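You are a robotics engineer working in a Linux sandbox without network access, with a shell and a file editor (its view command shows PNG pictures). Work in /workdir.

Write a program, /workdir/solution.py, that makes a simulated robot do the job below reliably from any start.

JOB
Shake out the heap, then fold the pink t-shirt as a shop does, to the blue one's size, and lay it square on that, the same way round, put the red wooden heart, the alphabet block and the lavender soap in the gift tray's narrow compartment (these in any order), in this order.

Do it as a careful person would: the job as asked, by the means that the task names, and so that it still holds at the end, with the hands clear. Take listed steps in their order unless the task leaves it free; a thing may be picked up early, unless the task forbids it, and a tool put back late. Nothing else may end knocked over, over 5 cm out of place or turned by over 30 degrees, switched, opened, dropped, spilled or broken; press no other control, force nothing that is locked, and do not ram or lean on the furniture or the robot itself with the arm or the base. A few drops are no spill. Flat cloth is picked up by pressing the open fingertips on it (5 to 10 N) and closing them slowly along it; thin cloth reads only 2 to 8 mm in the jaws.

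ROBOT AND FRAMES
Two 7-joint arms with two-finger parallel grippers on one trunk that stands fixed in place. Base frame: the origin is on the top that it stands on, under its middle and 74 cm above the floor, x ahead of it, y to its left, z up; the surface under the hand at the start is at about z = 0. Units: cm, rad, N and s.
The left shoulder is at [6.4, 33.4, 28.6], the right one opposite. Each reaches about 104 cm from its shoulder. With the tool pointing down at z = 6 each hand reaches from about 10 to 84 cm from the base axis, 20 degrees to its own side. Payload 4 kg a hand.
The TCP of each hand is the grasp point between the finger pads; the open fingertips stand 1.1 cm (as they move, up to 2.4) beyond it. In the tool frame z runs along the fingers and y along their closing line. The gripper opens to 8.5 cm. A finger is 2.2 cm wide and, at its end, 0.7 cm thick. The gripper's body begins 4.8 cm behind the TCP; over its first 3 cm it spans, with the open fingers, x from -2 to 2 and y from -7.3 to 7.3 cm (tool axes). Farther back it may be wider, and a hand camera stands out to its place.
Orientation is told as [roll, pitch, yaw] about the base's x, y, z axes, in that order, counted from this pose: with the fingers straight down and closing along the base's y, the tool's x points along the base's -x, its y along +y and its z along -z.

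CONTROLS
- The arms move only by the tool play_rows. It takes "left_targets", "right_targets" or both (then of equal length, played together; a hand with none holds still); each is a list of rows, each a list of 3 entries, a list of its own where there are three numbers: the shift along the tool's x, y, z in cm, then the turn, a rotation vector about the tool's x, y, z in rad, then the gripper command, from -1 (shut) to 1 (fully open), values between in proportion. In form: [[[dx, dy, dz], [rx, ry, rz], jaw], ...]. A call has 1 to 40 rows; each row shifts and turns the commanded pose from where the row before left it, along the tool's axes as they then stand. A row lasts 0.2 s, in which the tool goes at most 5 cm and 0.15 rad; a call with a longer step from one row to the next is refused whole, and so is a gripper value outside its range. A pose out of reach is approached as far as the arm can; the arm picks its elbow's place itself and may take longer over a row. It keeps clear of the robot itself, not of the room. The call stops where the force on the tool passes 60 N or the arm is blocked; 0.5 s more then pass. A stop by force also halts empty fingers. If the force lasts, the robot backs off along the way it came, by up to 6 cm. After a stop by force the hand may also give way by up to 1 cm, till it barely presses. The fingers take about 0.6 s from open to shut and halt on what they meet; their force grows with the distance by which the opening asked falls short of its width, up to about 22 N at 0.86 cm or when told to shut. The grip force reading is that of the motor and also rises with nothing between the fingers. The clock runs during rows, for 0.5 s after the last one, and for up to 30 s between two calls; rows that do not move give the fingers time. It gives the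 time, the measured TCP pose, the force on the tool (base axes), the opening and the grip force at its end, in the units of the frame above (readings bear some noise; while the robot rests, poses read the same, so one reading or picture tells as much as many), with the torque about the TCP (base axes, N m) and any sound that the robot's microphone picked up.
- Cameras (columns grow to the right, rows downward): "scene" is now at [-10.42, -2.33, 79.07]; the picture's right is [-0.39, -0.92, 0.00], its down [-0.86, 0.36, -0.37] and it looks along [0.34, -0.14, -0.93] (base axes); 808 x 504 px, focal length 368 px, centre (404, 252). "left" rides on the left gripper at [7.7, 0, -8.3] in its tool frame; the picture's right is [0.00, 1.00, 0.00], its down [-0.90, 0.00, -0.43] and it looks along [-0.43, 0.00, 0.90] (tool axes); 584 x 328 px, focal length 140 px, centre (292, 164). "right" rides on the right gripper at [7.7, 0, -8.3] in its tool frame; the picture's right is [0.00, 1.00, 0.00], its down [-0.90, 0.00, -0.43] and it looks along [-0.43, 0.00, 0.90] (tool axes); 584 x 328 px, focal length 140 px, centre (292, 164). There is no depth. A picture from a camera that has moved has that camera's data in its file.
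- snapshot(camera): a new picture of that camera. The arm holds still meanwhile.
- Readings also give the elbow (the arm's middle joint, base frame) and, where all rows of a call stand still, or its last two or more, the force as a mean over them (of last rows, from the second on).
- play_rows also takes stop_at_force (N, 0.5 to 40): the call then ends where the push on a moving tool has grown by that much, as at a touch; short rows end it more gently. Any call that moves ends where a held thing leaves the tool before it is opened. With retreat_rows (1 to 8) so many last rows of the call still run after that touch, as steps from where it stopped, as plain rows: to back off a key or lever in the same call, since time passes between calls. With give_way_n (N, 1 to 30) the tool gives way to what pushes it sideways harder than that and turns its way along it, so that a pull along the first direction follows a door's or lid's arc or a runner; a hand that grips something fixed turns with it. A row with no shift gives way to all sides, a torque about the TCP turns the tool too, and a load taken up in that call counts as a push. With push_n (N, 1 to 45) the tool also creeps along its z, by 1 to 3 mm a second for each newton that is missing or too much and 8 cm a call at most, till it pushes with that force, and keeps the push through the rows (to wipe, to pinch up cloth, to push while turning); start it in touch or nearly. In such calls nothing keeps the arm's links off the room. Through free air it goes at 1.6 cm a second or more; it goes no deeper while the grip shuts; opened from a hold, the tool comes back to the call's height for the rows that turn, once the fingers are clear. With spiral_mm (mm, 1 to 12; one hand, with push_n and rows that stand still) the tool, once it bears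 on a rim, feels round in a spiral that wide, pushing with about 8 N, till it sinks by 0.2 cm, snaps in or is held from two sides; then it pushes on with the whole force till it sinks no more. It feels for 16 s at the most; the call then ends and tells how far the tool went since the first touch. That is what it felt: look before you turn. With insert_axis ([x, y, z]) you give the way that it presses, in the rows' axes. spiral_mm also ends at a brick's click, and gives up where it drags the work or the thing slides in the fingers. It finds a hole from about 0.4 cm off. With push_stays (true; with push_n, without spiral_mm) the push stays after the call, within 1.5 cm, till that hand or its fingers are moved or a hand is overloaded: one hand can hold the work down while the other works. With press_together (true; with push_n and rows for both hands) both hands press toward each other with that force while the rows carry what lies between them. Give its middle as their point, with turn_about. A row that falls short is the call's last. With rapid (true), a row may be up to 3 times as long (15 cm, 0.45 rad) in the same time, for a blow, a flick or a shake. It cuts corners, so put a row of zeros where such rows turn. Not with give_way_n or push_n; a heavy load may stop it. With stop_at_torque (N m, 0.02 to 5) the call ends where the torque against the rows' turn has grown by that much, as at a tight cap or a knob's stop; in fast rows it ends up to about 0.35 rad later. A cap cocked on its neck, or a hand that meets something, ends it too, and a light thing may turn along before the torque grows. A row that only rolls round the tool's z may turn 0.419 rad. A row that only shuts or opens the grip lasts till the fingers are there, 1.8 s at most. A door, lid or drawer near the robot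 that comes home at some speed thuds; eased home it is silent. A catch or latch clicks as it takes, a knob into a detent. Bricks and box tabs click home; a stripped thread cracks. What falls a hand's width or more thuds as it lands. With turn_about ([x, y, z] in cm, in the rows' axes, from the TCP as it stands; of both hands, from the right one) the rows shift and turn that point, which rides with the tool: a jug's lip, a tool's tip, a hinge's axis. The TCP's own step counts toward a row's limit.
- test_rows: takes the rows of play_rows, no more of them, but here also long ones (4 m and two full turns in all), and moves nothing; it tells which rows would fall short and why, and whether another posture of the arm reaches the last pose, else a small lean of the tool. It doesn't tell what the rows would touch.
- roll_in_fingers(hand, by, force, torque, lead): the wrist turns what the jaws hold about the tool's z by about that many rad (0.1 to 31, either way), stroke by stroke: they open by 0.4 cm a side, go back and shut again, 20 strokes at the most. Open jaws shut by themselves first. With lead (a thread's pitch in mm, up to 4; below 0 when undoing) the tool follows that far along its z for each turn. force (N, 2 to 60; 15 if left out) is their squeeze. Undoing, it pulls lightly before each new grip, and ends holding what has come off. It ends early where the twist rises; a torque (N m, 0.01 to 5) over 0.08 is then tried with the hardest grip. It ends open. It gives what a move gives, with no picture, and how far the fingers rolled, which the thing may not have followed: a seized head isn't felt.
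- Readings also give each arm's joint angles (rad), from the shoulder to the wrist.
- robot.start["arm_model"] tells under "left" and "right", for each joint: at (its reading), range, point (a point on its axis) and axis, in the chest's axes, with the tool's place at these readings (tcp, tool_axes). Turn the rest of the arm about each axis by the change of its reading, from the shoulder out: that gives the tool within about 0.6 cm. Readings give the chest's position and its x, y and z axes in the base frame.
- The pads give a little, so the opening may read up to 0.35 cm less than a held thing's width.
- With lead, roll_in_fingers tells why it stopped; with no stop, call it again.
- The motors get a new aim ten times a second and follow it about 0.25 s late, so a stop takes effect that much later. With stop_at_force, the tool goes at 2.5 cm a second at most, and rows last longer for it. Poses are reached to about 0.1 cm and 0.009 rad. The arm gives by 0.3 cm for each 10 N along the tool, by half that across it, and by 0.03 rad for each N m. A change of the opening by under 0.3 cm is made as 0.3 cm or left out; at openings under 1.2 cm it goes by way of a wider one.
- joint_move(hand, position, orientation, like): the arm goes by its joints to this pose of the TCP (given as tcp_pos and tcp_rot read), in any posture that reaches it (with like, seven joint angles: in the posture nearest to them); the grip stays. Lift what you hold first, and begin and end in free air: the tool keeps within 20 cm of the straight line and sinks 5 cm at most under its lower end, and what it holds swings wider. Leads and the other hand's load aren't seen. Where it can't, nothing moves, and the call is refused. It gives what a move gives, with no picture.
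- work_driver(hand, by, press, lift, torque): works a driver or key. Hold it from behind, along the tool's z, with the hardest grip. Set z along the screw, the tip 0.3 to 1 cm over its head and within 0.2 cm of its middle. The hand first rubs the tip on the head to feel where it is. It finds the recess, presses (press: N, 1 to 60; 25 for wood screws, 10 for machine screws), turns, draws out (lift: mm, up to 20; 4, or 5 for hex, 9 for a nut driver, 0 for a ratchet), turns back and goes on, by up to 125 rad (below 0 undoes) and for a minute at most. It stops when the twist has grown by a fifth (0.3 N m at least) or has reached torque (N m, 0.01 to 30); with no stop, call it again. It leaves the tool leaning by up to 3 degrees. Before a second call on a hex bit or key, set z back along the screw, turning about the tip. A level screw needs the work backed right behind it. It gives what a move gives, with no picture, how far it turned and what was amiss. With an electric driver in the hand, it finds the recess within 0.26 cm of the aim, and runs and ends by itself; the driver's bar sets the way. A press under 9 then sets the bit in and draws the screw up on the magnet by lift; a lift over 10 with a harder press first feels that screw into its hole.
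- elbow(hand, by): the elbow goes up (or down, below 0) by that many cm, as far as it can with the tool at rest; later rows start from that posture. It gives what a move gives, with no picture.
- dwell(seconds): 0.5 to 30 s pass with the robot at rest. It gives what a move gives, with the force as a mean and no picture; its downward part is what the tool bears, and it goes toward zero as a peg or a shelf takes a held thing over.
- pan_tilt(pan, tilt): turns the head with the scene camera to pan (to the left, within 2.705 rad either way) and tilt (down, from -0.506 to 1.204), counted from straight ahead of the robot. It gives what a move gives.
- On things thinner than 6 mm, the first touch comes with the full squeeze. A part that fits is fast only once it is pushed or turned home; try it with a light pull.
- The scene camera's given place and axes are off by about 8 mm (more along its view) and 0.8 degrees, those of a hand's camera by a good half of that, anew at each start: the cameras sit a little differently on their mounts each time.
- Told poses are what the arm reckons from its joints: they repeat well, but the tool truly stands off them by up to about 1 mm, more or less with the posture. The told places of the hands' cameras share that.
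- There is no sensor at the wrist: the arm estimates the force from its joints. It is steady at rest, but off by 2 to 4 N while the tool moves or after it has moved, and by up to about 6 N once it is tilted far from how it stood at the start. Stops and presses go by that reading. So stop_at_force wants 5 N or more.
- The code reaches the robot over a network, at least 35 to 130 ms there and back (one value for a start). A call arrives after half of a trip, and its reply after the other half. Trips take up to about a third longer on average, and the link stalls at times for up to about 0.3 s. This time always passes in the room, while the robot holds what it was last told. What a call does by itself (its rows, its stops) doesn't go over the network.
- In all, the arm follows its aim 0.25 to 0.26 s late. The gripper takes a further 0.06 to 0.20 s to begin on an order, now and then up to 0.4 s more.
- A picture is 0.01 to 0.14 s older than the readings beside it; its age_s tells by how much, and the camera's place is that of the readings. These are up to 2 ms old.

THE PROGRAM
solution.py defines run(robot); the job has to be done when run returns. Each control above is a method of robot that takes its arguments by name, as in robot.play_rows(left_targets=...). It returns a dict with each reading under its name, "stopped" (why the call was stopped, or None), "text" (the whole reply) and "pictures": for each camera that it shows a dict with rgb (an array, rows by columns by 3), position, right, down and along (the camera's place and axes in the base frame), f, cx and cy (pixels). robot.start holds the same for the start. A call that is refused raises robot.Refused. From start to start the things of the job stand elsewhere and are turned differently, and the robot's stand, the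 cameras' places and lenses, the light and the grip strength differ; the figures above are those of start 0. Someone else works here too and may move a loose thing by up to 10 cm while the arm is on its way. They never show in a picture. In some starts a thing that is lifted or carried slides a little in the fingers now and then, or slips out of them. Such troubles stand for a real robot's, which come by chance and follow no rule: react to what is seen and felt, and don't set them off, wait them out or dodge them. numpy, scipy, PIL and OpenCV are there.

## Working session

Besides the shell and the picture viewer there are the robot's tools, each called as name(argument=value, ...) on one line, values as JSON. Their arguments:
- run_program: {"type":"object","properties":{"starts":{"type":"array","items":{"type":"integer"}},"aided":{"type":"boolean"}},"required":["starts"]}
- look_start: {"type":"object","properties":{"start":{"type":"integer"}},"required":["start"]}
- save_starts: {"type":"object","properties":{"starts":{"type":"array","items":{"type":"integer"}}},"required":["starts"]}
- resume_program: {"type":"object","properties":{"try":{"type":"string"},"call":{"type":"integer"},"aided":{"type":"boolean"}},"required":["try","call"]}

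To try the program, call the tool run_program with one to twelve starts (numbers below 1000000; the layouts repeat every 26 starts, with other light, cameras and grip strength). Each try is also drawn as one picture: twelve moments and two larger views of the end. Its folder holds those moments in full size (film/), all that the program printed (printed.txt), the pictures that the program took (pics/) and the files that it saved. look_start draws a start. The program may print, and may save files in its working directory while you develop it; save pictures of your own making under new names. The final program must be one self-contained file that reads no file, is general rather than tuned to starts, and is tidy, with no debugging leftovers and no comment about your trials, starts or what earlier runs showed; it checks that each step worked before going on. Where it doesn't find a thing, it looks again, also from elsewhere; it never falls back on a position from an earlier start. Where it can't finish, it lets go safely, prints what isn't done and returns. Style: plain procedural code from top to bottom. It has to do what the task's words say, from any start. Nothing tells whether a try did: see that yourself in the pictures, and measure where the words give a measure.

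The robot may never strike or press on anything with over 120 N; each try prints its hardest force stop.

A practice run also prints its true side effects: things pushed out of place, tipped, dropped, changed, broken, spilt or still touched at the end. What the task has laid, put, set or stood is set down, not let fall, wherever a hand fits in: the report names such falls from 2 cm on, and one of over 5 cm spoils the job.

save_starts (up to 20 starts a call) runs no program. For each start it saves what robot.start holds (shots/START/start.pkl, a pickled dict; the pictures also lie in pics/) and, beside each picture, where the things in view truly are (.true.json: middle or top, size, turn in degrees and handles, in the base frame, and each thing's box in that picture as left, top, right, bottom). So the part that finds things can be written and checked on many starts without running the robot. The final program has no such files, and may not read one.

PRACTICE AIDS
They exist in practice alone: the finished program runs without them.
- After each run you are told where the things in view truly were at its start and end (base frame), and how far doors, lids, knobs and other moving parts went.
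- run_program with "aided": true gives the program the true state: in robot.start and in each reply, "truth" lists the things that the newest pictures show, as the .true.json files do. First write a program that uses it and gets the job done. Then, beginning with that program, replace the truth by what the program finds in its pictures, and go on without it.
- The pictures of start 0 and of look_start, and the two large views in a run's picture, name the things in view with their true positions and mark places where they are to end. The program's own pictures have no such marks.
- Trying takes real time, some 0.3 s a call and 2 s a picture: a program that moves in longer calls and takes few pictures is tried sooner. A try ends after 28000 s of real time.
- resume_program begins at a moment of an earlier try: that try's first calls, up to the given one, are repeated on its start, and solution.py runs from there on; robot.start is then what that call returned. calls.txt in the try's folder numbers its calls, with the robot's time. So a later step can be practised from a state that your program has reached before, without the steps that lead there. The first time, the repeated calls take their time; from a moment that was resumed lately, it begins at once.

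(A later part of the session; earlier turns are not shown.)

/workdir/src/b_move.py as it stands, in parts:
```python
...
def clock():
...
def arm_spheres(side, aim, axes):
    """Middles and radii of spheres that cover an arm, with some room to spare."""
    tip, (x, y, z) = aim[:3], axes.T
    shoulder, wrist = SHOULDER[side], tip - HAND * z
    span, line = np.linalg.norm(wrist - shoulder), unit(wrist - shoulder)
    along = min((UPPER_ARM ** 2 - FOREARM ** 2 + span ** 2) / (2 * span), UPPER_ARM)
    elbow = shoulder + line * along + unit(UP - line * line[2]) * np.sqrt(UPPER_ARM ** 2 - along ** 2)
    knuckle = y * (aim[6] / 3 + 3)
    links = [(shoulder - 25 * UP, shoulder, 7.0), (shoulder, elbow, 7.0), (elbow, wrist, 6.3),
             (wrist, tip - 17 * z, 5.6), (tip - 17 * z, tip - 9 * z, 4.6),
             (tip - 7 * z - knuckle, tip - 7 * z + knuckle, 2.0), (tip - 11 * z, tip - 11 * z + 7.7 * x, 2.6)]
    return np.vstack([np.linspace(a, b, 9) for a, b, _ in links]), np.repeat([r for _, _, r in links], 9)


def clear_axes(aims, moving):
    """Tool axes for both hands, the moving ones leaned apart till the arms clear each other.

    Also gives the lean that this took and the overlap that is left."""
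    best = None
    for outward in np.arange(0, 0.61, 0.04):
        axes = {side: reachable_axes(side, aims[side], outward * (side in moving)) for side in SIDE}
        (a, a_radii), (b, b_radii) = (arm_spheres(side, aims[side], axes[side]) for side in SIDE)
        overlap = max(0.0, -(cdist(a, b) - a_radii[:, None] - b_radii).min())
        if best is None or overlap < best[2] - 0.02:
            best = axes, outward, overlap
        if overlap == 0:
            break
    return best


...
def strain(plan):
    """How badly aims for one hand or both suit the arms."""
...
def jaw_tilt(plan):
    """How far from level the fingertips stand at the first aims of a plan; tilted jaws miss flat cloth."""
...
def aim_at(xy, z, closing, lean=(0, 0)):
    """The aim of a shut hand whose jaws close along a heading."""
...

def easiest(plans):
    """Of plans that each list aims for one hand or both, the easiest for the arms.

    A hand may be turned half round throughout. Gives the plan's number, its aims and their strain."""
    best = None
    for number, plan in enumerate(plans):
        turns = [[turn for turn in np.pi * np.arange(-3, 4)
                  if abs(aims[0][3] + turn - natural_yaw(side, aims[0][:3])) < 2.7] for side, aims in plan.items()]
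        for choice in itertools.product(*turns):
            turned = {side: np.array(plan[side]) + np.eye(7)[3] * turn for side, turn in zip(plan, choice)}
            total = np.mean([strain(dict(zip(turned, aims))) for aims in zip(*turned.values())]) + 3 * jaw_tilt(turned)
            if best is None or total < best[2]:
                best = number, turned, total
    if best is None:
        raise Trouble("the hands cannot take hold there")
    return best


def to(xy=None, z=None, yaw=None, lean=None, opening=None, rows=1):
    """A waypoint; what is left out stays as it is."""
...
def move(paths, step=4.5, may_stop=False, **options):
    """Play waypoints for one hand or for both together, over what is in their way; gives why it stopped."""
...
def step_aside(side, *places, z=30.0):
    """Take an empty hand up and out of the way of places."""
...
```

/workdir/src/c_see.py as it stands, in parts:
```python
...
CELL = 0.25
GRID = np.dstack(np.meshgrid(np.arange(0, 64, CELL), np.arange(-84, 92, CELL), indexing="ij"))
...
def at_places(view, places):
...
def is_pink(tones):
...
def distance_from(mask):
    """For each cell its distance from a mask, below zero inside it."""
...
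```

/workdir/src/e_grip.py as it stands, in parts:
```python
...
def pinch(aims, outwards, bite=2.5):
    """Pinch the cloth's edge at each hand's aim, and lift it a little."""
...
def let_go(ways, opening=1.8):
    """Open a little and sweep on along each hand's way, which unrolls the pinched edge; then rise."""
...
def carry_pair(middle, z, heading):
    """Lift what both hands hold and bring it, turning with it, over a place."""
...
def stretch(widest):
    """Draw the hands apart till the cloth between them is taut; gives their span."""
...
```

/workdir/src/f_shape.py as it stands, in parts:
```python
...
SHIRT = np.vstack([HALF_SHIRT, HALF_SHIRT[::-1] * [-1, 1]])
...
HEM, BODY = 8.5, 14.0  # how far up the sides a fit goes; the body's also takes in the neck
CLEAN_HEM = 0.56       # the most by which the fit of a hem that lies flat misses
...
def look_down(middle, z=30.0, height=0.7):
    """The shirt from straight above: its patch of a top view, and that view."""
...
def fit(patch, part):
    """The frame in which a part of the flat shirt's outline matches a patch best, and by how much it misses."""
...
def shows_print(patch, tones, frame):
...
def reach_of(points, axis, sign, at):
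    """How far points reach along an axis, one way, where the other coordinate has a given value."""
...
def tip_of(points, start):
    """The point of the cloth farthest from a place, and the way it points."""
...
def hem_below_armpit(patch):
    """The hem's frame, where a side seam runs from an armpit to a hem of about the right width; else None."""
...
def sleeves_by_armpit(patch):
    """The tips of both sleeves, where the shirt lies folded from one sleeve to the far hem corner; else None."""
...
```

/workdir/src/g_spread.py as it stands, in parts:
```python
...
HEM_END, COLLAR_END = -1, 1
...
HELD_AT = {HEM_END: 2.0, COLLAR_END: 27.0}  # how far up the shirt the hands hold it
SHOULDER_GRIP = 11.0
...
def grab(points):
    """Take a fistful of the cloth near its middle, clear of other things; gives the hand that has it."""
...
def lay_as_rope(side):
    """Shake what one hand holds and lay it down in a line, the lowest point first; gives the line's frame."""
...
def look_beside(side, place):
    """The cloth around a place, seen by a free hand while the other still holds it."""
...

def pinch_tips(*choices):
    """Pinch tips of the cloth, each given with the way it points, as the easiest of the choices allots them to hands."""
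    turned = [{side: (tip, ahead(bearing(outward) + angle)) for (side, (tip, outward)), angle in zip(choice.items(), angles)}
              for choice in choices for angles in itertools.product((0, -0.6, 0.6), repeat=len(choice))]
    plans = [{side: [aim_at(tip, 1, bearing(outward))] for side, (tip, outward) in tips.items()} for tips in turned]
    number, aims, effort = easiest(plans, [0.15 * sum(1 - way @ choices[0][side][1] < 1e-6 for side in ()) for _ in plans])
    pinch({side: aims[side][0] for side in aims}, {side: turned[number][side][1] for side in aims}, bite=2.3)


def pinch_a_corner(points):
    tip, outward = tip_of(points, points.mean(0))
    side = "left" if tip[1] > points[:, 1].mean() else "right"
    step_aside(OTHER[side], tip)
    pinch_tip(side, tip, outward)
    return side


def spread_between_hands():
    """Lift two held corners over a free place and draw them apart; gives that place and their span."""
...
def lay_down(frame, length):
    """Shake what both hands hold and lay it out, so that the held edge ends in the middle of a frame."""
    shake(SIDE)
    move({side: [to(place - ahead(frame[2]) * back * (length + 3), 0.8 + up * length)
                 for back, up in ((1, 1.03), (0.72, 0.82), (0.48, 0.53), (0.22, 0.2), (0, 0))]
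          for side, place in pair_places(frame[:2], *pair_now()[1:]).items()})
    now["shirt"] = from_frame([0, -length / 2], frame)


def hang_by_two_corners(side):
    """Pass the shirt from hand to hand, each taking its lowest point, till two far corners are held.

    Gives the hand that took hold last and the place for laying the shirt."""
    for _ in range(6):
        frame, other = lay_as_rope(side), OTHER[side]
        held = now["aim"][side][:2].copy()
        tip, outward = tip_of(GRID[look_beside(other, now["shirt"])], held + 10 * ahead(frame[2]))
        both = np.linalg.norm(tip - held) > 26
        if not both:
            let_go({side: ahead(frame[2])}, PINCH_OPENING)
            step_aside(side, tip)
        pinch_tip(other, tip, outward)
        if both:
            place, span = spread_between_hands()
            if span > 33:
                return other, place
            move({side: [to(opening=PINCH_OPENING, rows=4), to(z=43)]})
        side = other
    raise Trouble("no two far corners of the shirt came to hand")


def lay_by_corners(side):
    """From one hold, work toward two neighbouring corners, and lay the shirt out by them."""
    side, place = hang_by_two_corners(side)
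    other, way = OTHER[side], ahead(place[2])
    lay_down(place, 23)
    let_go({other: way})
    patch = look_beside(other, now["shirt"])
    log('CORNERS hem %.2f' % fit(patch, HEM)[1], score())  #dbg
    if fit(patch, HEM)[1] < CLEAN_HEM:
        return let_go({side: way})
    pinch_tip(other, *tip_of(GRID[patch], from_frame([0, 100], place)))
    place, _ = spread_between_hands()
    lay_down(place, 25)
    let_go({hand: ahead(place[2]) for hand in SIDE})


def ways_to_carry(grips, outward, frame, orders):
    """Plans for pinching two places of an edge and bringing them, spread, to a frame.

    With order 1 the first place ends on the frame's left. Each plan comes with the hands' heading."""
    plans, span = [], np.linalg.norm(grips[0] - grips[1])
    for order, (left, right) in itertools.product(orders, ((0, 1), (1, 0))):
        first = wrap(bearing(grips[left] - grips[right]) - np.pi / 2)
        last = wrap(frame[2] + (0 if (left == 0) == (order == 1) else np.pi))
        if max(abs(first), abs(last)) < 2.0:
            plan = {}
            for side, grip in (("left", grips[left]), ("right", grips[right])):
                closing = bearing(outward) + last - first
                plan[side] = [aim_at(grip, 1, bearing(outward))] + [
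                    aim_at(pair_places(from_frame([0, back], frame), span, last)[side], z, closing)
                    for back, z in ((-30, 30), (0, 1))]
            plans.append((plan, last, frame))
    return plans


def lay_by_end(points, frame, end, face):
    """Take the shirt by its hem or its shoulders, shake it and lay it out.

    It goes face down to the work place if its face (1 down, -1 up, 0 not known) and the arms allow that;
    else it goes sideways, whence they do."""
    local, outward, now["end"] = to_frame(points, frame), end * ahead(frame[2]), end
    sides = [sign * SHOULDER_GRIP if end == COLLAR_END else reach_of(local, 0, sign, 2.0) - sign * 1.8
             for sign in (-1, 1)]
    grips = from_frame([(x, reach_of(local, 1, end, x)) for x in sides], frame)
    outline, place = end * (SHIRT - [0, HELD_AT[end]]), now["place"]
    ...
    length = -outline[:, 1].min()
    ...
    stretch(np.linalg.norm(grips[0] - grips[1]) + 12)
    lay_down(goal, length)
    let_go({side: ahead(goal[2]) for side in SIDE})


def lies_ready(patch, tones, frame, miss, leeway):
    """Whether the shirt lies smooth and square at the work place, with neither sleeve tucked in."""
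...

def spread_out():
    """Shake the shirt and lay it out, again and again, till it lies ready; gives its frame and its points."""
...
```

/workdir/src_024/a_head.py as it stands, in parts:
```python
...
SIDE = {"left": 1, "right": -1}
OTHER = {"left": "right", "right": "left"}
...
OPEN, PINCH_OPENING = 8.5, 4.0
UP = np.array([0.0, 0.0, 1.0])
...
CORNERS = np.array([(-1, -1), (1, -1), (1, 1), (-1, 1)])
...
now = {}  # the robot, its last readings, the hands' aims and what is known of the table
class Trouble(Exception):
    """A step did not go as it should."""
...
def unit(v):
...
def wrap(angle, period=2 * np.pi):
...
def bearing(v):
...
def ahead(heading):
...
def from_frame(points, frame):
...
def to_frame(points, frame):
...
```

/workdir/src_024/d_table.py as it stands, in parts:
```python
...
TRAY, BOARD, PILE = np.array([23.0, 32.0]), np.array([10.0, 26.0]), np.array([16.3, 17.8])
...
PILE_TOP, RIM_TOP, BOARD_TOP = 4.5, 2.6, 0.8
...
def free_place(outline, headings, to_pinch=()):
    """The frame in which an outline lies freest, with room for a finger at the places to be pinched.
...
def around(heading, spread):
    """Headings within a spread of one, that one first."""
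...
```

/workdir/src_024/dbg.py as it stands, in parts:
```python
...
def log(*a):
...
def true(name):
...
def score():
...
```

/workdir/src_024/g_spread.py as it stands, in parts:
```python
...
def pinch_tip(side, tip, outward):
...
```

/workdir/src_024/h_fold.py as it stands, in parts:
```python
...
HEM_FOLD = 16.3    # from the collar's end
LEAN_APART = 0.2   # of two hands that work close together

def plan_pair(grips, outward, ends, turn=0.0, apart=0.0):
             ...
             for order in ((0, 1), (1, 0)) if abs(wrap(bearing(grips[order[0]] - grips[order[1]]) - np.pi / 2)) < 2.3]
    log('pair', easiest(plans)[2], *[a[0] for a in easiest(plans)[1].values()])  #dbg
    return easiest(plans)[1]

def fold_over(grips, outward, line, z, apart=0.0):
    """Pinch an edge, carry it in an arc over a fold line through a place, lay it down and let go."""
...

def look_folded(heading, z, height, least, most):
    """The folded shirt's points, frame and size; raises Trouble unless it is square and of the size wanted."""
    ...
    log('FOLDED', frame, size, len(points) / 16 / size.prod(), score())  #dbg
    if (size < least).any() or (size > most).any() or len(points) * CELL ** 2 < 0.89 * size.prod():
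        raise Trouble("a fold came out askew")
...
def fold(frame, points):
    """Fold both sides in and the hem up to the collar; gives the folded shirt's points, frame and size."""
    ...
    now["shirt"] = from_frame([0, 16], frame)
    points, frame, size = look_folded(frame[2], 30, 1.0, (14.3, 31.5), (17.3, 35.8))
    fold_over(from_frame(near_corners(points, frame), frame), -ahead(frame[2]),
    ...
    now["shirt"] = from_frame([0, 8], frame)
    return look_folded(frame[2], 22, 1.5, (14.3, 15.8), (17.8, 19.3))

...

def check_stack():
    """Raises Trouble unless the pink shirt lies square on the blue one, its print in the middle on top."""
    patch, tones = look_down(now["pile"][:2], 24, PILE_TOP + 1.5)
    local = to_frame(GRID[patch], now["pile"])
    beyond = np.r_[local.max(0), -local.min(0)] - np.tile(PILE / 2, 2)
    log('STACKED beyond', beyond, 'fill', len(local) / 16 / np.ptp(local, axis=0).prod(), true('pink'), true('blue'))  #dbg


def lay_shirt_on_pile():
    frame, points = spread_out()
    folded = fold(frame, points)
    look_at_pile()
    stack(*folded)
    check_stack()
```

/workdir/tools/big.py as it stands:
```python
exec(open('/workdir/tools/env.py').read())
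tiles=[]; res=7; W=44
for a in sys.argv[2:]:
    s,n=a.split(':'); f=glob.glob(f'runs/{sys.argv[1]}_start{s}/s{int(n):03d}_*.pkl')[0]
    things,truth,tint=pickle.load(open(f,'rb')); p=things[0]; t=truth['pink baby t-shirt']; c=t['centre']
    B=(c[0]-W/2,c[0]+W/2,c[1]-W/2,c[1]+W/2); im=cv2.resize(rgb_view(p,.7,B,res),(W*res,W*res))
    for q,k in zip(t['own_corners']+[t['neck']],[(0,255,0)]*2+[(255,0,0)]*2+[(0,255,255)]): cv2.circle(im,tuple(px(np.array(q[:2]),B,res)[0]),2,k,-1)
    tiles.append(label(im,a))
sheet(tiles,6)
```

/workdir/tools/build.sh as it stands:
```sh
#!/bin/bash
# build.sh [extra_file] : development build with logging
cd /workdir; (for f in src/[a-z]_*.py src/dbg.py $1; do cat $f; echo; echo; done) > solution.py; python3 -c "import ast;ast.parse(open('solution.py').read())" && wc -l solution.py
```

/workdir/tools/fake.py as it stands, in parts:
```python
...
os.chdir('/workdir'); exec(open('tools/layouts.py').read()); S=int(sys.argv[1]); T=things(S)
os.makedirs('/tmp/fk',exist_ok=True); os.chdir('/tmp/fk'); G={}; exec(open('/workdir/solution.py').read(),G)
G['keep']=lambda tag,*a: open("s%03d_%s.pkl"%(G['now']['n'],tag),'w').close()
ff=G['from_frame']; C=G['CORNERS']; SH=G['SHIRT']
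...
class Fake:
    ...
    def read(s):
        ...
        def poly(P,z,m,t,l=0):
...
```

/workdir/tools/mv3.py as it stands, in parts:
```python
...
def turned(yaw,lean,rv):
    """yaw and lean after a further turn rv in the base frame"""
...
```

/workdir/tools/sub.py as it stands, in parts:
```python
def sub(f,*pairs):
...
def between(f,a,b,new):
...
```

```bash
cd /workdir; python3 - <<'E'
exec(open('/workdir/tools/sub.py').read())
sub('src/b_move.py','''def easiest(plans):
    """Of plans that each list aims for one hand or both, the easiest for the arms.
''','''def easiest(plans, handicap=0.0):
    """Of plans that each list aims for one hand or both, the easiest for the arms; later ones may bear a handicap.
''','''            total = np.mean([strain(dict(zip(turned, aims))) for aims in zip(*turned.values())]) + 3 * jaw_tilt(turned)
''','''            total = (np.mean([strain(dict(zip(turned, aims))) for aims in zip(*turned.values())])
                     + 3 * jaw_tilt(turned) + handicap * number)
''')
between('src/g_spread.py','def pinch_tips(','def pinch_a_corner','''def pinch_tips(tips):
    """Pinch a tip of the cloth with each hand: along the way it points, or askew where that suits the arm better."""
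    aims, ways = {}, {}
    for side, (tip, outward) in tips.items():
        closings = bearing(outward) + np.array([0, -0.4, 0.4, -0.8, 0.8])
        number, plan, _ = easiest([{side: [aim_at(tip, 1, closing)]} for closing in closings], 0.04)
        aims[side], ways[side] = plan[side][0], ahead(closings[number])
    pinch(aims, ways, bite=2.3)


''')
between('src/g_spread.py','def hang_by_two_corners','def ways_to_carry','''def lay_by_corners(side):
    """Pass the shirt from hand to hand, each taking its lowest point, till two far corners are held; lay it out."""
    now["guesses"] = 0
    for _ in range(6):
        frame, other = lay_as_rope(side), OTHER[side]
        held = now["aim"][side][:2].copy()
        tip, outward = tip_of(GRID[look_beside(other, now["shirt"])], held + 10 * ahead(frame[2]))
        both = np.linalg.norm(tip - held) > 26
        if not both:
            let_go({side: ahead(frame[2])}, PINCH_OPENING)
            step_aside(side, tip)
        pinch_tips({other: (tip, outward)})
        if both:
            place, span = spread_between_hands()
            if span > 33:
                return lay_down(place, 23)
            move({side: [to(opening=PINCH_OPENING, rows=4), to(z=43)]})
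        side = other
    raise Trouble("no two far corners of the shirt came to hand")


def lay_by_sleeves(tips):
    pinch_tips(dict(zip(SIDE, sorted(tips, key=lambda tip: -tip[0][1]))))
    lay_down(spread_between_hands()[0], 25)


''')
sub('src/g_spread.py','pinch_tip(side, tip, outward)','pinch_tips({side: (tip, outward)})',
'''    now["shirt"] = from_frame([0, -length / 2], frame)
''','''    now["shirt"] = from_frame([0, -length / 2], frame)
    let_go({side: ahead(frame[2]) for side in SIDE})
''','''    lay_down(goal, length)
    let_go({side: ahead(goal[2]) for side in SIDE})
''','''    lay_down(goal, length)
''')
between('src/g_spread.py','def lay_by_end(','def lies_ready','''def plan_lay(points, frame, end, face):
    """How to lay the shirt by its hem or its shoulders: the hands' aims, their last heading and the held edge's goal.

    It goes face down to the work place if its face (1 down, -1 up, 0 not known) and the arms allow that;
    else it goes sideways, whence they do."""
    local, outward = to_frame(points, frame), end * ahead(frame[2])
    sides = [sign * SHOULDER_GRIP if end == COLLAR_END else reach_of(local, 0, sign, 2.0) - sign * 1.8
             for sign in (-1, 1)]
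    grips = from_frame([(x, reach_of(local, 1, end, x)) for x in sides], frame)
    home = np.r_[from_frame([0, HELD_AT[end]], now["place"]), now["place"][2] + np.pi * (end == HEM_END)]
    plans = ways_to_carry(grips, outward, home, [face * end] if face else [])
    if not plans or easiest([plan for plan, _, _ in plans])[2] > 1.3:
        found = [free_place(end * (SHIRT - [0, HELD_AT[end]]), around(way * np.pi / 2, 0.25), CORNERS * [11, 16.5] - [0, 13.5])
                 for way in (1, -1)]
        plans = [plan for goal, cost in found if cost < min(cost for _, cost in found) + 0.1
                 for plan in ways_to_carry(grips, outward, goal, (1, -1))]
    number, aims, effort = easiest([plan for plan, _, _ in plans])
    now['lg'] = ('home' if plans[number][2] is home else 'side', 'strain', effort, 'tilt', jaw_tilt(aims))  #dbg
    return aims, *plans[number][1:]


def lay_by_end(points, frame, ends, face):
    """Take the shirt by the first of some ends that level jaws can pinch, shake it and lay it out.

    By any but the first it goes sideways, so that the first comes within easy reach."""
    for end in ends:
        aims, heading, goal = plan_lay(points, frame, end, face * (end == ends[0]))
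        if jaw_tilt(aims) < 0.09:
            break
    log('lay_by_end', end, 'face', face, goal, 'heading', heading, *now['lg'])  #dbg
    now["end"], length = end, (end * (HELD_AT[end] - SHIRT[:, 1])).max()
    pinch({side: aims[side][0] for side in SIDE}, {side: end * ahead(frame[2]) for side in SIDE})
    carry_pair(from_frame([0, -length / 2], goal), length + 13, heading)
    stretch(37)
    lay_down(goal, length)


''')
between('src/g_spread.py','def spread_out(','','''def open_up(patch, face):
    """Lay a shirt that is not yet open by two neighbouring corners, if its outline shows them; else look for such."""
    points, (hem, hem_miss) = GRID[patch], fit(patch, HEM)
    now["guesses"] += 1
    if now["guesses"] <= 3 and len(points) * CELL ** 2 > 420:
        hem, sleeves = hem if hem_miss < CLEAN_HEM else hem_below_armpit(patch), sleeves_by_armpit(patch)
        log('GUESS', 'clean' if hem_miss < CLEAN_HEM else 'pit' if hem is not None else 'sleeves' if sleeves else 'none')  #dbg
        if hem is not None:
            return lay_by_end(points, hem, [HEM_END], face)
        if sleeves is not None:
            return lay_by_sleeves(sleeves)
    lay_by_corners(pinch_a_corner(points))


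def spread_out():
    """Shake the shirt and lay it out, again and again, till it lies ready; gives its frame and its points."""
    while clock() < now["deadline"]:
        patch, tones = look_down(now["shirt"])
        points, (body, body_miss), hem_miss = GRID[patch], fit(patch, BODY), fit(patch, HEM)[1]
        area, face = len(points) * CELL ** 2, -1 if shows_print(patch, tones, body) else 1
        log('STATE area %d body %.2f hem %.2f face %d' % (area, body_miss, hem_miss, face), body, score())  #dbg
        if now["failures"] >= 2 or at_places(now["room"], points.mean(0)) < 0:
            lay_by_corners(grab(points))
        elif area > 720 and body_miss < 1.0 or area > 800 and body_miss < 1.25:
            now.update(lays=now["lays"] + 1, guesses=0)
            if face == 1 and lies_ready(patch, tones, body, body_miss, np.clip((now["lays"] - 3) / 6, 0, 1)):
                return body, points
            lay_by_end(points, body, [-now["end"], now["end"]] if hem_miss < CLEAN_HEM else [COLLAR_END], face)
        else:
            open_up(patch, face if area > 720 and body_miss < 1.5 else 0)
        now["failures"] = 0
    raise Trouble("time ran out before the shirt lay flat")
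''')
sub('src/h_fold.py','def look_folded(heading, z, height, least, most):','def look_folded(heading, z, height, least, most, fill):',
'< 0.89 * size.prod()','< fill * size.prod()','(17.3, 35.8))','(17.3, 35.8), 0.87)','(17.8, 19.3))','(17.8, 19.3), 0.89)',
"*[a[0] for a in easiest(plans)[1].values()])","*[a[0] for a in easiest(plans)[1].values()], 'tilt', jaw_tilt(easiest(plans)[1]))")
between('src/h_fold.py','def check_stack','def lay_shirt_on_pile','''def check_stack():
    """Raises Trouble unless the pink shirt lies smooth and square on the blue one, its print in the middle on top."""
    patch, tones = look_down(now["pile"][:2], 26, PILE_TOP + 1.2)
    local, inside = to_frame(GRID[patch], now["pile"]), ndimage.binary_erosion(patch, iterations=4)
    beyond = np.r_[local.max(0), -local.min(0)] - np.tile(PILE / 2, 2)
    printed, light = inside & ~is_pink(tones), np.nan_to_num(tones[..., 2])
    pleats = inside & (ndimage.grey_closing(light, size=7) - light > 0.3) & (distance_from(printed) > 0.6)
    log('STACKED beyond', beyond, 'fill', len(local) / 16 / np.ptp(local, axis=0).prod(), 'print', printed.sum() / 16, to_frame(GRID[printed].mean(0), now["pile"]), 'pleats', pleats.sum() / 16, true('pink'), true('blue'))  #dbg
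    if beyond.max() > 1.5 or beyond.min() < -2.1 or len(local) * CELL ** 2 < 0.82 * np.ptp(local, axis=0).prod():
        raise Trouble("the pink shirt does not lie square on the blue one")
    if pleats.sum() * CELL ** 2 > 1.5 or printed.sum() * CELL ** 2 < 5:
        raise Trouble("the pink shirt does not lie smooth")
    if (abs(to_frame(np.median(GRID[printed], axis=0), now["pile"]) - [0, 4]) > [2.3, 3]).any():
        raise Trouble("the pink shirt's front is off the middle")


''')
sub('src/h_fold.py','''    frame, points = spread_out()
    folded = fold(frame, points)
''','''    folded = fold(*spread_out())
''')
E
sed -i "s/    out=\[\]/    out=[]/; s/        elif w\[0\]=='CORNERS'.*/        elif w[0]=='GUESS': out.append('G'+w[1])\n        elif w[0]=='overlap' and float(w[1])>2: out.append('ov'+w[1])/" tools/lg.py
tools/build.sh tools/cap.py; sed -n 60,80p tools/fake.py; for l in 0 1 2 3 4 5 6 7 8 9 10 11 12; do python3 tools/fake.py $l 2>&1 | grep -E "place|pair|lay_by_end|TROUBLE|Error|overlap|clock" | sed -E 's/^\[[0-9 ]+\] //; s/\[[^]]*\] \[[^]]*\] tilt/t/; s/face.*(home|side)/\1/' | tr '\n' '|' | cut -c1-420; echo; done
```

```text
1492 solution.py
        poly(ff(C*1.8,W['block']),W['block'][3]+3.4,0,.1,.3); poly(ff(C*.5,W['block']),W['block'][3]+3.4,0,-.3,-.7)
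        poly(W['pink'],W['pz'],.37,0); p['rgb']=cv2.resize(im,(584,328),interpolation=cv2.INTER_AREA); r['pictures']={camera:p}; return r
G['run'](Fake()); print('END', {k:np.round(v,1) for k,v in W.items() if k in('board','heart','block','soap')}, b['centre'], tray)
place [ 18.9 -15.    0. ] 0.0|lay_by_end -1 side strain 0.18 tilt 0.0|overlap 1.17|overlap 1.16|lay_by_end 1 home strain 0.36 tilt 0.0|pair 0.58 t 0.12|pair 0.07 t 0.0|pair 1.32 t 0.35|pair 0.12 t 0.0|TROUBLE folding the pink the pink shirt does not lie smooth|lay_by_end -1 side strain 0.18 tilt 0.0|overlap 1.17|overlap 1.16|lay_by_end 1 home strain 0.36 tilt 0.0|pair 0.58 t 0.12|pair 0.07 t 0.0|pair 1.32 t 0.35|pair

place [18.9 -1.   0. ] 0.0|lay_by_end -1 side strain 0.14 tilt 0.0|lay_by_end 1 home strain 0.46 tilt 0.0|pair 0.07 t 0.0|pair 0.07 t 0.0|pair 0.4 t 0.08|pair 0.11 t 0.0|TROUBLE folding the pink the pink shirt does not lie smooth|lay_by_end -1 side strain 0.14 tilt 0.0|lay_by_end 1 home strain 0.46 tilt 0.0|pair 0.07 t 0.0|pair 0.07 t 0.0|pair 0.4 t 0.08|pair 0.11 t 0.0|TROUBLE folding the pink the pink shirt does no

place [ 18.9 -20.    0. ] 0.02|lay_by_end -1 side strain 0.23 tilt 0.0|overlap 1.76|overlap 2.75|overlap 2.74|lay_by_end 1 home strain 0.36 tilt 0.0|pair 1.14 t 0.24|pair 0.07 t 0.0|pair 1.36 t 0.36|pair 0.11 t 0.0|TROUBLE folding the pink the pink shirt does not lie smooth|lay_by_end -1 side strain 0.23 tilt 0.0|overlap 1.76|overlap 2.75|overlap 2.74|lay_by_end 1 home strain 0.36 tilt 0.0|pair 1.14 t 0.24|pair 0.07 

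place [18.9 -4.   0. ] 0.0|lay_by_end -1 side strain 0.16 tilt 0.0|lay_by_end 1 home strain 0.44 tilt 0.0|pair 0.07 t 0.0|pair 0.07 t 0.0|pair 0.73 t 0.17|pair 0.26 t 0.0|TROUBLE folding the pink the pink shirt does not lie smooth|lay_by_end -1 side strain 0.16 tilt 0.0|lay_by_end 1 home strain 0.44 tilt 0.0|pair 0.07 t 0.0|pair 0.07 t 0.0|pair 0.73 t 0.17|pair 0.26 t 0.0|TROUBLE folding the pink the pink shirt does 

place [18.9 -3.   0. ] 0.0|lay_by_end -1 side strain 0.15 tilt 0.0|lay_by_end 1 home strain 0.44 tilt 0.0|pair 0.07 t 0.0|pair 0.07 t 0.0|pair 0.63 t 0.15|pair 0.13 t 0.0|TROUBLE folding the pink the pink shirt does not lie smooth|lay_by_end -1 side strain 0.15 tilt 0.0|lay_by_end 1 home strain 0.44 tilt 0.0|pair 0.07 t 0.0|pair 0.07 t 0.0|pair 0.63 t 0.15|pair 0.13 t 0.0|TROUBLE folding the pink the pink shirt does 

place [18.9  1.   0. ] 0.0|lay_by_end -1 side strain 0.14 tilt 0.0|lay_by_end 1 home strain 0.46 tilt 0.0|pair 0.07 t 0.0|pair 0.07 t 0.0|pair 0.4 t 0.08|pair 0.28 t 0.0|TROUBLE folding the pink the pink shirt does not lie smooth|lay_by_end -1 side strain 0.14 tilt 0.0|lay_by_end 1 home strain 0.46 tilt 0.0|pair 0.07 t 0.0|pair 0.07 t 0.0|pair 0.4 t 0.08|pair 0.28 t 0.0|TROUBLE folding the pink the pink shirt does no

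place [18.9 -5.   0. ] 0.0|lay_by_end -1 side strain 0.16 tilt 0.0|lay_by_end 1 home strain 0.51 tilt 0.0|pair 0.07 t 0.0|pair 0.07 t 0.0|pair 0.82 t 0.2|pair 0.14 t 0.0|TROUBLE folding the pink the pink shirt does not lie smooth|lay_by_end -1 side strain 0.16 tilt 0.0|lay_by_end 1 home strain 0.51 tilt 0.0|pair 0.07 t 0.0|pair 0.07 t 0.0|pair 0.82 t 0.2|pair 0.14 t 0.0|TROUBLE folding the pink the pink shirt does no

place [18.9  3.   0. ] 0.0|lay_by_end -1 side strain 0.14 tilt 0.0|lay_by_end 1 home strain 0.45 tilt 0.0|pair 0.07 t 0.0|pair 0.07 t 0.0|pair 0.63 t 0.15|pair 0.17 t 0.0|TROUBLE folding the pink the pink shirt does not lie smooth|lay_by_end -1 side strain 0.14 tilt 0.0|lay_by_end 1 home strain 0.45 tilt 0.0|pair 0.07 t 0.0|pair 0.07 t 0.0|pair 0.63 t 0.15|pair 0.17 t 0.0|TROUBLE folding the pink the pink shirt does 

place [18.9 12.   0. ] 0.0|lay_by_end -1 side strain 0.19 tilt 0.0|lay_by_end 1 home strain 0.35 tilt 0.0|pair 0.07 t 0.0|pair 0.22 t 0.04|pair 1.23 t 0.32|pair 0.3 t 0.0|TROUBLE folding the pink the pink shirt does not lie smooth|lay_by_end -1 side strain 0.19 tilt 0.0|lay_by_end 1 home strain 0.35 tilt 0.0|pair 0.07 t 0.0|pair 0.22 t 0.04|pair 1.23 t 0.32|pair 0.3 t 0.0|TROUBLE folding the pink the pink shirt does 

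place [18.9  0.   0. ] 0.0|lay_by_end -1 side strain 0.15 tilt 0.0|lay_by_end 1 home strain 0.45 tilt 0.0|pair 0.07 t 0.0|pair 0.07 t 0.0|pair 0.28 t 0.04|pair 0.11 t 0.0|TROUBLE folding the pink the pink shirt does not lie smooth|lay_by_end -1 side strain 0.15 tilt 0.0|lay_by_end 1 home strain 0.45 tilt 0.0|pair 0.07 t 0.0|pair 0.07 t 0.0|pair 0.28 t 0.04|pair 0.11 t 0.0|TROUBLE folding the pink the pink shirt does 

place [ 18.9 -12.    0. ] 0.0|lay_by_end -1 side strain 0.19 tilt 0.0|lay_by_end 1 home strain 0.35 tilt 0.0|pair 0.22 t 0.04|pair 0.07 t 0.0|pair 1.23 t 0.32|pair 0.11 t 0.0|TROUBLE folding the pink the pink shirt does not lie smooth|lay_by_end -1 side strain 0.19 tilt 0.0|lay_by_end 1 home strain 0.35 tilt 0.0|pair 0.22 t 0.04|pair 0.07 t 0.0|pair 1.23 t 0.32|pair 0.11 t 0.0|TROUBLE folding the pink the pink shirt 

place [18.9 -1.   0. ] 0.0|lay_by_end -1 side strain 0.11 tilt 0.0|lay_by_end 1 home strain 0.5 tilt 0.01|pair 0.07 t 0.0|pair 0.07 t 0.0|pair 0.4 t 0.08|pair 0.16 t 0.0|TROUBLE folding the pink the pink shirt does not lie smooth|lay_by_end -1 side strain 0.11 tilt 0.0|lay_by_end 1 home strain 0.5 tilt 0.01|pair 0.07 t 0.0|pair 0.07 t 0.0|pair 0.4 t 0.08|pair 0.16 t 0.0|TROUBLE folding the pink the pink shirt does no

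place [18.9  2.   0. ] 0.0|lay_by_end -1 side strain 0.17 tilt 0.0|lay_by_end 1 home strain 0.47 tilt 0.0|pair 0.07 t 0.0|pair 0.07 t 0.0|pair 0.53 t 0.11|pair 0.13 t 0.0|TROUBLE folding the pink the pink shirt does not lie smooth|lay_by_end -1 side strain 0.17 tilt 0.0|lay_by_end 1 home strain 0.47 tilt 0.0|pair 0.07 t 0.0|pair 0.07 t 0.0|pair 0.53 t 0.11|pair 0.13 t 0.0|TROUBLE folding the pink the pink shirt does 
```

```bash
cd /workdir; grep -E "^\[(31[2-9]|3[2-4][0-9]) " runs/024_start36/log.txt | cut -c1-190; grep -E "^\[(15[5-9]|16[0-5]) " runs/024_start43/log.txt | cut -c1-190; python3 tools/big.py 024 36:312 36:332 36:342 43:135 43:155 43:165; grep -n "LEAN_APART\|apart" notes* 2>/dev/null | head; ls
```

```text
[312 611] STATE area 937 body 0.57 hem 0.25 face 1 [ 16.9 -12.    0. ] open 0.93 top 2.8
[312 611] ready? miss 0.57 rough 3.01 sleeves -18.22 20.28 leeway 0.17
[312 611] pair 0.15 [ 18.3 -24.8   1.    3.1   0.    0.    0. ] [ 40.5 -32.2   1.    3.1   0.    0.    0. ]
[318 619] pinched l:[ 18.3 -21.7   1.3] F[ 1.5  1.9 -0.3] o0.29 g6.7 r:[ 40.5 -28.6   1.4] F[ 0.   0.9 -0.3] o0.32 g7.4
[319 623] turned l:[ 18.3 -17.5   1.2] F[1.3 0.  1.2] o0.29 g6.8 r:[ 40.6 -10.7   1.2] F[-1.  -1.2  1. ] o0.32 g7.9
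[322 629] pair 0.08 [18.3  0.2  1.   3.1  0.   0.   0. ] [39.   6.   1.   3.1  0.   0.   0. ]
[328 638] pinched l:[18.4 -2.   1.4] F[1.6 1.1 0.1] o0.25 g30.4 r:[38.9  2.9  1.4] F[-2.4 -0.5 -0.7] o0.44 g31.1
[329 641] turned l:[18.4 -6.5  1.2] F[1.6 0.  2.6] o0.25 g30.6 r:[ 39.  -11.7   1.3] F[-0.6  0.2  2. ] o0.44 g30.4
[332 652] FOLDED [ 33.3 -13.2  -0. ] [15.1 34.6] 0.94 open 0.50 top 3.9
[332 652] pair 0.37 [16.5 -7.4  1.   1.5  0.   0.2  0. ] [ 16.3 -17.3   1.    1.5  -0.   -0.2   0. ]
[338 661] pinched l:[19.4 -7.4  1.9] F[ 2.   0.  -1.1] o0.36 g30.6 r:[ 18.8 -17.3   2.1] F[-1.9  0.5  0.2] o0.15 g3.1
[339 665] turned l:[49.7 -8.8  2. ] F[ 0.8 -0.5  1.8] o0.36 g30.7 r:[ 49.3 -18.8   2. ] F[-1.5  0.5  0.7] o0.11 g2.6
[342 671] FOLDED [ 43.5 -13.7  -0.1] [16.  18.8] 0.92 open 0.28 top 3.7
[344 673] pile [38.2 27.4 -0.2] {'name': 'folded blue baby t-shirt', 'centre': [38.0, 27.7, 3.5], 'size': [16.3, 17.8, 2.0], 'yaw': 81.0, 'tilt': 0, 'foot_top_z': [2.5, 4.5]}
[344 673] pair 0.11 [34.7 -7.6  1.   4.7  0.   0.2  0. ] [ 33.8 -18.5   1.    4.7  -0.   -0.2   0. ]
[346 676] TROUBLE folding the pink the cloth's edge is not where it was
[346 676] at l:[35.1 -7.7  7.9] F[ 0.9  0.2 -0.6] o4.01 g0.1 r:[ 34.1 -18.4   8. ] F[-1.1  1.4  2.6] o4.05 g0.2
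[155 308] FOLDED [35.   1.9  0. ] [14.8 34. ] 0.95 open 0.51 top 4.0
[155 308] pair 0.75 [18.   7.   1.   1.6  0.   0.2  0. ] [18.  -2.5  1.   4.7  0.  -0.2  0. ]
[161 318] pinched l:[20.5  6.6  2.1] F[-1.4 -0.6  0.1] o0.24 g4.7 r:[20.  -2.3  2.1] F[ 1.5  0.2 -2.2] o0.24 g3.8
[162 321] turned l:[50.9  6.6  2.1] F[-0.1  0.8  0.9] o0.24 g5.1 r:[51.4 -2.1  1.9] F[ 1.4 -0.6  1.3] o0.24 g3.6
[165 329] FOLDED [44.2  1.9  0. ] [14.8 17. ] 0.94 open 0.26 top 4.5
(308, 1848, 3)
out
pics
runs
shots
solution.py
src
src_017
src_024
start0
tools
```

View /workdir/out/m.png

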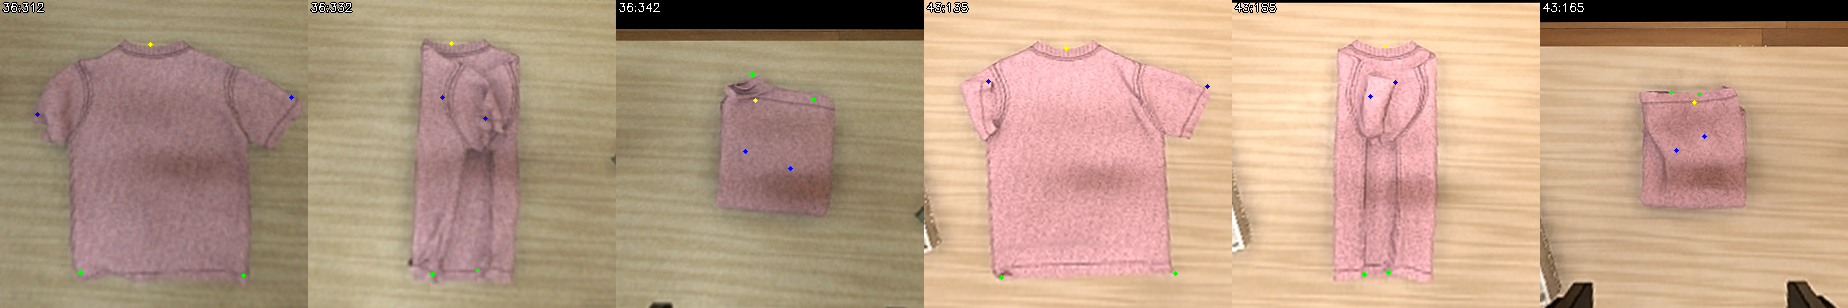

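```bash
cd /workdir; python3 - <<'E'
exec(open('/workdir/tools/sub.py').read())
between('src/b_move.py','    links = [(shoulder - 25','def clear_axes','''    links = [((*(shoulder - 25 * UP), 5.6), (*shoulder, 5.6)), ((*shoulder, 5.6), (*elbow, 7.0)),
             ((*elbow, 7.0), (*wrist, 5.6)), ((*wrist, 5.6), (*(tip - 17 * z), 5.4)),
             ((*(tip - 17 * z), 4.6), (*(tip - 9 * z), 4.6)),
             ((*(tip - 7 * z - knuckle), 2.0), (*(tip - 7 * z + knuckle), 2.0)),
             ((*(tip - 11 * z), 2.6), (*(tip - 11 * z + 7.7 * x), 2.6))]
    spheres = np.vstack([np.linspace(*link, 9) for link in links])
    return spheres[:, :3], spheres[:, 3]


''')
between('src/h_fold.py','LEAN_APART =','def fold_over','''LEAN_APART = 0.13  # of two hands that work close together


def plan_pair(grips, outward, ends, turn=0.0, apart=0.0):
    """Each hand's first and last aim for pinching two places of an edge and taking them on to their ends.

    Both may lean along the edge, which takes a wrist away from its shoulder and keeps the jaws level."""
    along = unit(grips[0] - grips[1])
    orders = [order for order in ((0, 1), (1, 0)) if abs(wrap(bearing(grips[order[0]] - grips[order[1]]) - np.pi / 2)) < 2.3]
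    plans = [{side: [aim_at(grips[k], 1, bearing(outward), along * (lean + apart * (1 - 2 * k))),
                     aim_at(ends[k], 6, bearing(outward) + turn, ahead(bearing(along) + turn) * apart * (1 - 2 * k))]
              for side, k in zip(SIDE, order)}
             for lean in (0, -0.15, 0.15, -0.3, 0.3, -0.45, 0.45) for order in orders]
    number, aims, effort = easiest(plans, 0.02)
    log('pair', effort, *[a[0] for a in aims.values()], 'tilt', jaw_tilt(aims))  #dbg
    return aims


''')
sub('tools/fake.py',"        poly(W['pink'],W['pz'],.37,0);","        poly(W['pink'],W['pz'],.37,0)\n        if W['pz']==6: poly(ff(C*1.5+[0,4],pile),6,-.1,.1)\n        pass;")
E
tools/build.sh tools/cap.py; cat > tools/fk.sh <<'E'
f() { python3 tools/fake.py $1 2>&1 | grep -E "place|pair|TROUBLE|Error|overlap|clock" | sed -E 's/^\[[0-9 ]+\] //; s/\[ *[-0-9.]+ +[-0-9.]+ +[-0-9.]+ +[-0-9.]+ +([-0-9.]+) +([-0-9.]+) +[-0-9.]+ *\]/(\1,\2)/g; s/pair//; s/tilt/t/; s/overlap/ov/' | tr '\n' '|' | cut -c1-300 | sed "s/^/$1 /"; echo; }
export -f f; echo $@ | tr ' ' '\n' | xargs -P2 -I{} bash -c "f {} > /tmp/fk_{}.txt"; for l in $@; do cat /tmp/fk_$l.txt; done | grep .
E
sed -i "s#os.makedirs('/tmp/fk',exist_ok=True); os.chdir('/tmp/fk')#os.makedirs(f'/tmp/fk{S}',exist_ok=True); os.chdir(f'/tmp/fk{S}')#" tools/fake.py; time bash tools/fk.sh $(seq 0 25)
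```

```text
1501 solution.py
0 place [ 18.9 -15.    0. ] 0.0| 0.22 (0.,0.) (0.,0.) t 0.04| 0.07 (0.,0.) (0.,0.) t 0.0| 0.57 (0.,0.6) (0.,0.3) t 0.06| 0.17 (0.,0.1) (0.,-0.1) t 0.0|clock 375|
1 place [18.9 -1.   0. ] 0.0| 0.07 (0.,0.) (0.,0.) t 0.0| 0.07 (0.,0.) (0.,0.) t 0.0| 0.58 (0.,0.1) (0.,-0.1) t 0.09| 0.21 (0.,0.1) (0.,-0.1) t 0.0|clock 350|
2 place [ 18.9 -20.    0. ] 0.02|ov 1.35|ov 1.34| 0.49 (0.1,-0.) (0.1,-0.) t 0.09| 0.07 (0.,0.) (0.,0.) t 0.0| 1.06 (0.,0.6) (0.,0.3) t 0.2| 0.17 (0.,0.1) (0.,-0.1) t 0.0|clock 352|
3 place [18.9 -4.   0. ] 0.0| 0.07 (0.,0.) (0.,0.) t 0.0| 0.07 (0.,0.) (0.,0.) t 0.0| 0.39 (0.,0.3) (0.,0.) t 0.03| 0.33 (0.,0.1) (0.,-0.1) t 0.0|clock 406|
4 place [18.9 -3.   0. ] 0.0| 0.07 (0.,0.) (0.,0.) t 0.0| 0.07 (0.,0.) (0.,0.) t 0.0| 0.53 (0.,0.3) (0.,0.) t 0.07| 0.22 (0.,-0.) (0.,-0.3) t 0.0|clock 384|
5 place [18.9  1.   0. ] 0.0| 0.07 (0.,0.) (0.,0.) t 0.0| 0.09 (0.,0.) (0.,0.) t 0.0| 0.58 (0.,0.1) (0.,-0.1) t 0.09| 0.36 (0.,-0.) (0.,-0.3) t 0.0|clock 347|
6 place [18.9 -5.   0. ] 0.0| 0.07 (0.,0.) (0.,0.) t 0.0| 0.07 (0.,0.) (0.,0.) t 0.0| 0.28 (0.,0.3) (0.,0.) t 0.0| 0.23 (0.,-0.) (0.,-0.3) t 0.0|clock 401|
7 place [18.9  3.   0. ] 0.0| 0.07 (0.,0.) (0.,0.) t 0.0| 0.09 (0.,0.) (0.,0.) t 0.0| 0.51 (0.,-0.) (0.,-0.3) t 0.07| 0.25 (0.,-0.) (0.,-0.3) t 0.0|clock 344|
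8 place [18.9 12.   0. ] 0.0| 0.07 (0.,0.) (0.,0.) t 0.0| 0.08 (0.,0.) (0.,0.) t 0.0| 0.72 (0.,-0.3) (0.,-0.6) t 0.11| 0.39 (0.,-0.) (0.,-0.3) t 0.0|clock 396|
9 place [18.9  0.   0. ] 0.0| 0.07 (0.,0.) (0.,0.) t 0.0| 0.08 (0.,0.) (0.,0.) t 0.0| 0.19 (0.,0.1) (0.,-0.1) t 0.0| 0.21 (0.,-0.) (0.,-0.3) t 0.0|clock 375|
10 place [ 18.9 -12.    0. ] 0.0| 0.06 (0.,0.) (0.,0.) t 0.0| 0.07 (0.,0.) (0.,0.) t 0.0| 0.74 (0.,0.6) (0.,0.3) t 0.11| 0.17 (0.,0.1) (0.,-0.1) t 0.0|clock 409|
11 place [18.9 -1.   0. ] 0.0| 0.07 (0.,0.) (0.,0.) t 0.0| 0.07 (0.,0.) (0.,0.) t 0.0| 0.58 (0.,0.1) (0.,-0.1) t 0.09| 0.25 (0.,-0.) (0.,-0.3) t 0.0|clock 379|
12 place [18.9  2.   0. ] 0.0| 0.07 (0.,0.) (0.,0.) t 0.0| 0.09 (0.,0.) (0.,0.) t 0.0| 0.51 (0.,0.1) (0.,-0.1) t 0.08| 0.22 (0.,-0.) (0.,-0.3) t 0.0|clock 345|
13 place [ 19.  -16.7  -0.1] 0.02| 0.41 (0.1,-0.1) (0.1,-0.1) t 0.09| 0.07 (0.,0.) (0.,0.) t 0.0| 0.74 (0.,0.6) (0.,0.3) t 0.12| 0.18 (0.,0.1) (-0.,-0.1) t 0.0|clock 394|
14 place [18.9 10.   0. ] 0.0| 0.07 (0.,0.) (0.,0.) t 0.0| 0.09 (0.,0.) (0.,0.) t 0.0| 0.51 (0.,-0.2) (0.,-0.4) t 0.06| 0.59 (0.,-0.) (0.,-0.3) t 0.0|clock 354|
15 place [18.9 18.   0. ] 0.01| 0.09 (0.,0.) (0.,0.) t 0.0| 0.31 (0.1,0.) (0.1,0.) t 0.05| 0.89 (0.,-0.3) (0.,-0.6) t 0.16| 0.49 (0.,-0.) (0.,-0.3) t 0.0|clock 350|
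16 place [ 18.9 -12.    0. ] 0.0| 0.06 (0.,0.) (0.,0.) t 0.0| 0.07 (0.,0.) (0.,0.) t 0.0| 0.74 (0.,0.6) (0.,0.3) t 0.11| 0.17 (0.,0.1) (0.,-0.1) t 0.0|clock 400|
17 place [18.9 -3.   0. ] 0.0| 0.07 (0.,0.) (0.,0.) t 0.0| 0.07 (0.,0.) (0.,0.) t 0.0| 0.53 (0.,0.3) (0.,0.) t 0.07| 0.3 (0.,0.1) (0.,-0.1) t 0.0|clock 369|
18 place [18.9  8.   0. ] 0.0| 0.07 (0.,0.) (0.,0.) t 0.0| 0.09 (0.,0.) (0.,0.) t 0.0| 0.65 (0.,-0.) (0.,-0.3) t 0.12| 0.48 (0.,-0.) (0.,-0.3) t 0.0|clock 346|
19 place [18.9 -2.   0. ] 0.0| 0.07 (0.,0.) (0.,0.) t 0.0| 0.07 (0.,0.) (0.,0.) t 0.0| 0.51 (0.,0.1) (0.,-0.1) t 0.08| 0.29 (0.,-0.) (0.,-0.3) t 0.0|clock 366|
20 place [18.9  4.   0. ] 0.0| 0.07 (0.,0.) (0.,0.) t 0.0| 0.09 (0.,0.) (0.,0.) t 0.0| 0.37 (0.,-0.) (0.,-0.3) t 0.03| 0.38 (0.,-0.) (0.,-0.3) t 0.0|clock 347|
21 place [ 19.  -15.7  -0.1] 0.02| 0.25 (0.1,-0.1) (0.1,-0.1) t 0.05| 0.07 (0.,0.) (0.,0.) t 0.0| 0.6 (0.,0.6) (0.,0.3) t 0.08| 0.18 (0.,0.1) (-0.,-0.1) t 0.0|clock 396|
22 place [ 18.9 -12.    0. ] 0.0| 0.06 (0.,0.) (0.,0.) t 0.0| 0.07 (0.,0.) (0.,0.) t 0.0| 0.74 (0.,0.6) (0.,0.3) t 0.11| 0.17 (0.,0.1) (0.,-0.1) t 0.0|clock 385|
23 place [18.9  8.   0. ] 0.0| 0.07 (0.,0.) (0.,0.) t 0.0| 0.09 (0.,0.) (0.,0.) t 0.0| 0.65 (0.,-0.) (0.,-0.3) t 0.12| 0.44 (0.,-0.) (0.,-0.3) t 0.0|clock 343|
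24 place [ 18.9 -10.    0. ] 0.0| 0.07 (0.,0.) (0.,0.) t 0.0| 0.07 (0.,0.) (0.,0.) t 0.0| 0.5 (0.,0.4) (0.,0.2) t 0.05| 0.27 (0.,0.1) (0.,-0.1) t 0.0|clock 351|
25 place [18.9  5.   0. ] 0.0| 0.07 (0.,0.) (0.,0.) t 0.0| 0.09 (0.,0.) (0.,0.) t 0.0| 0.26 (0.,-0.) (0.,-0.3) t 0.0| 0.44 (0.,-0.) (0.,-0.3) t 0.0|clock 339|
real	1m51.320s
user	3m29.831s
sys	0m4.133s
```

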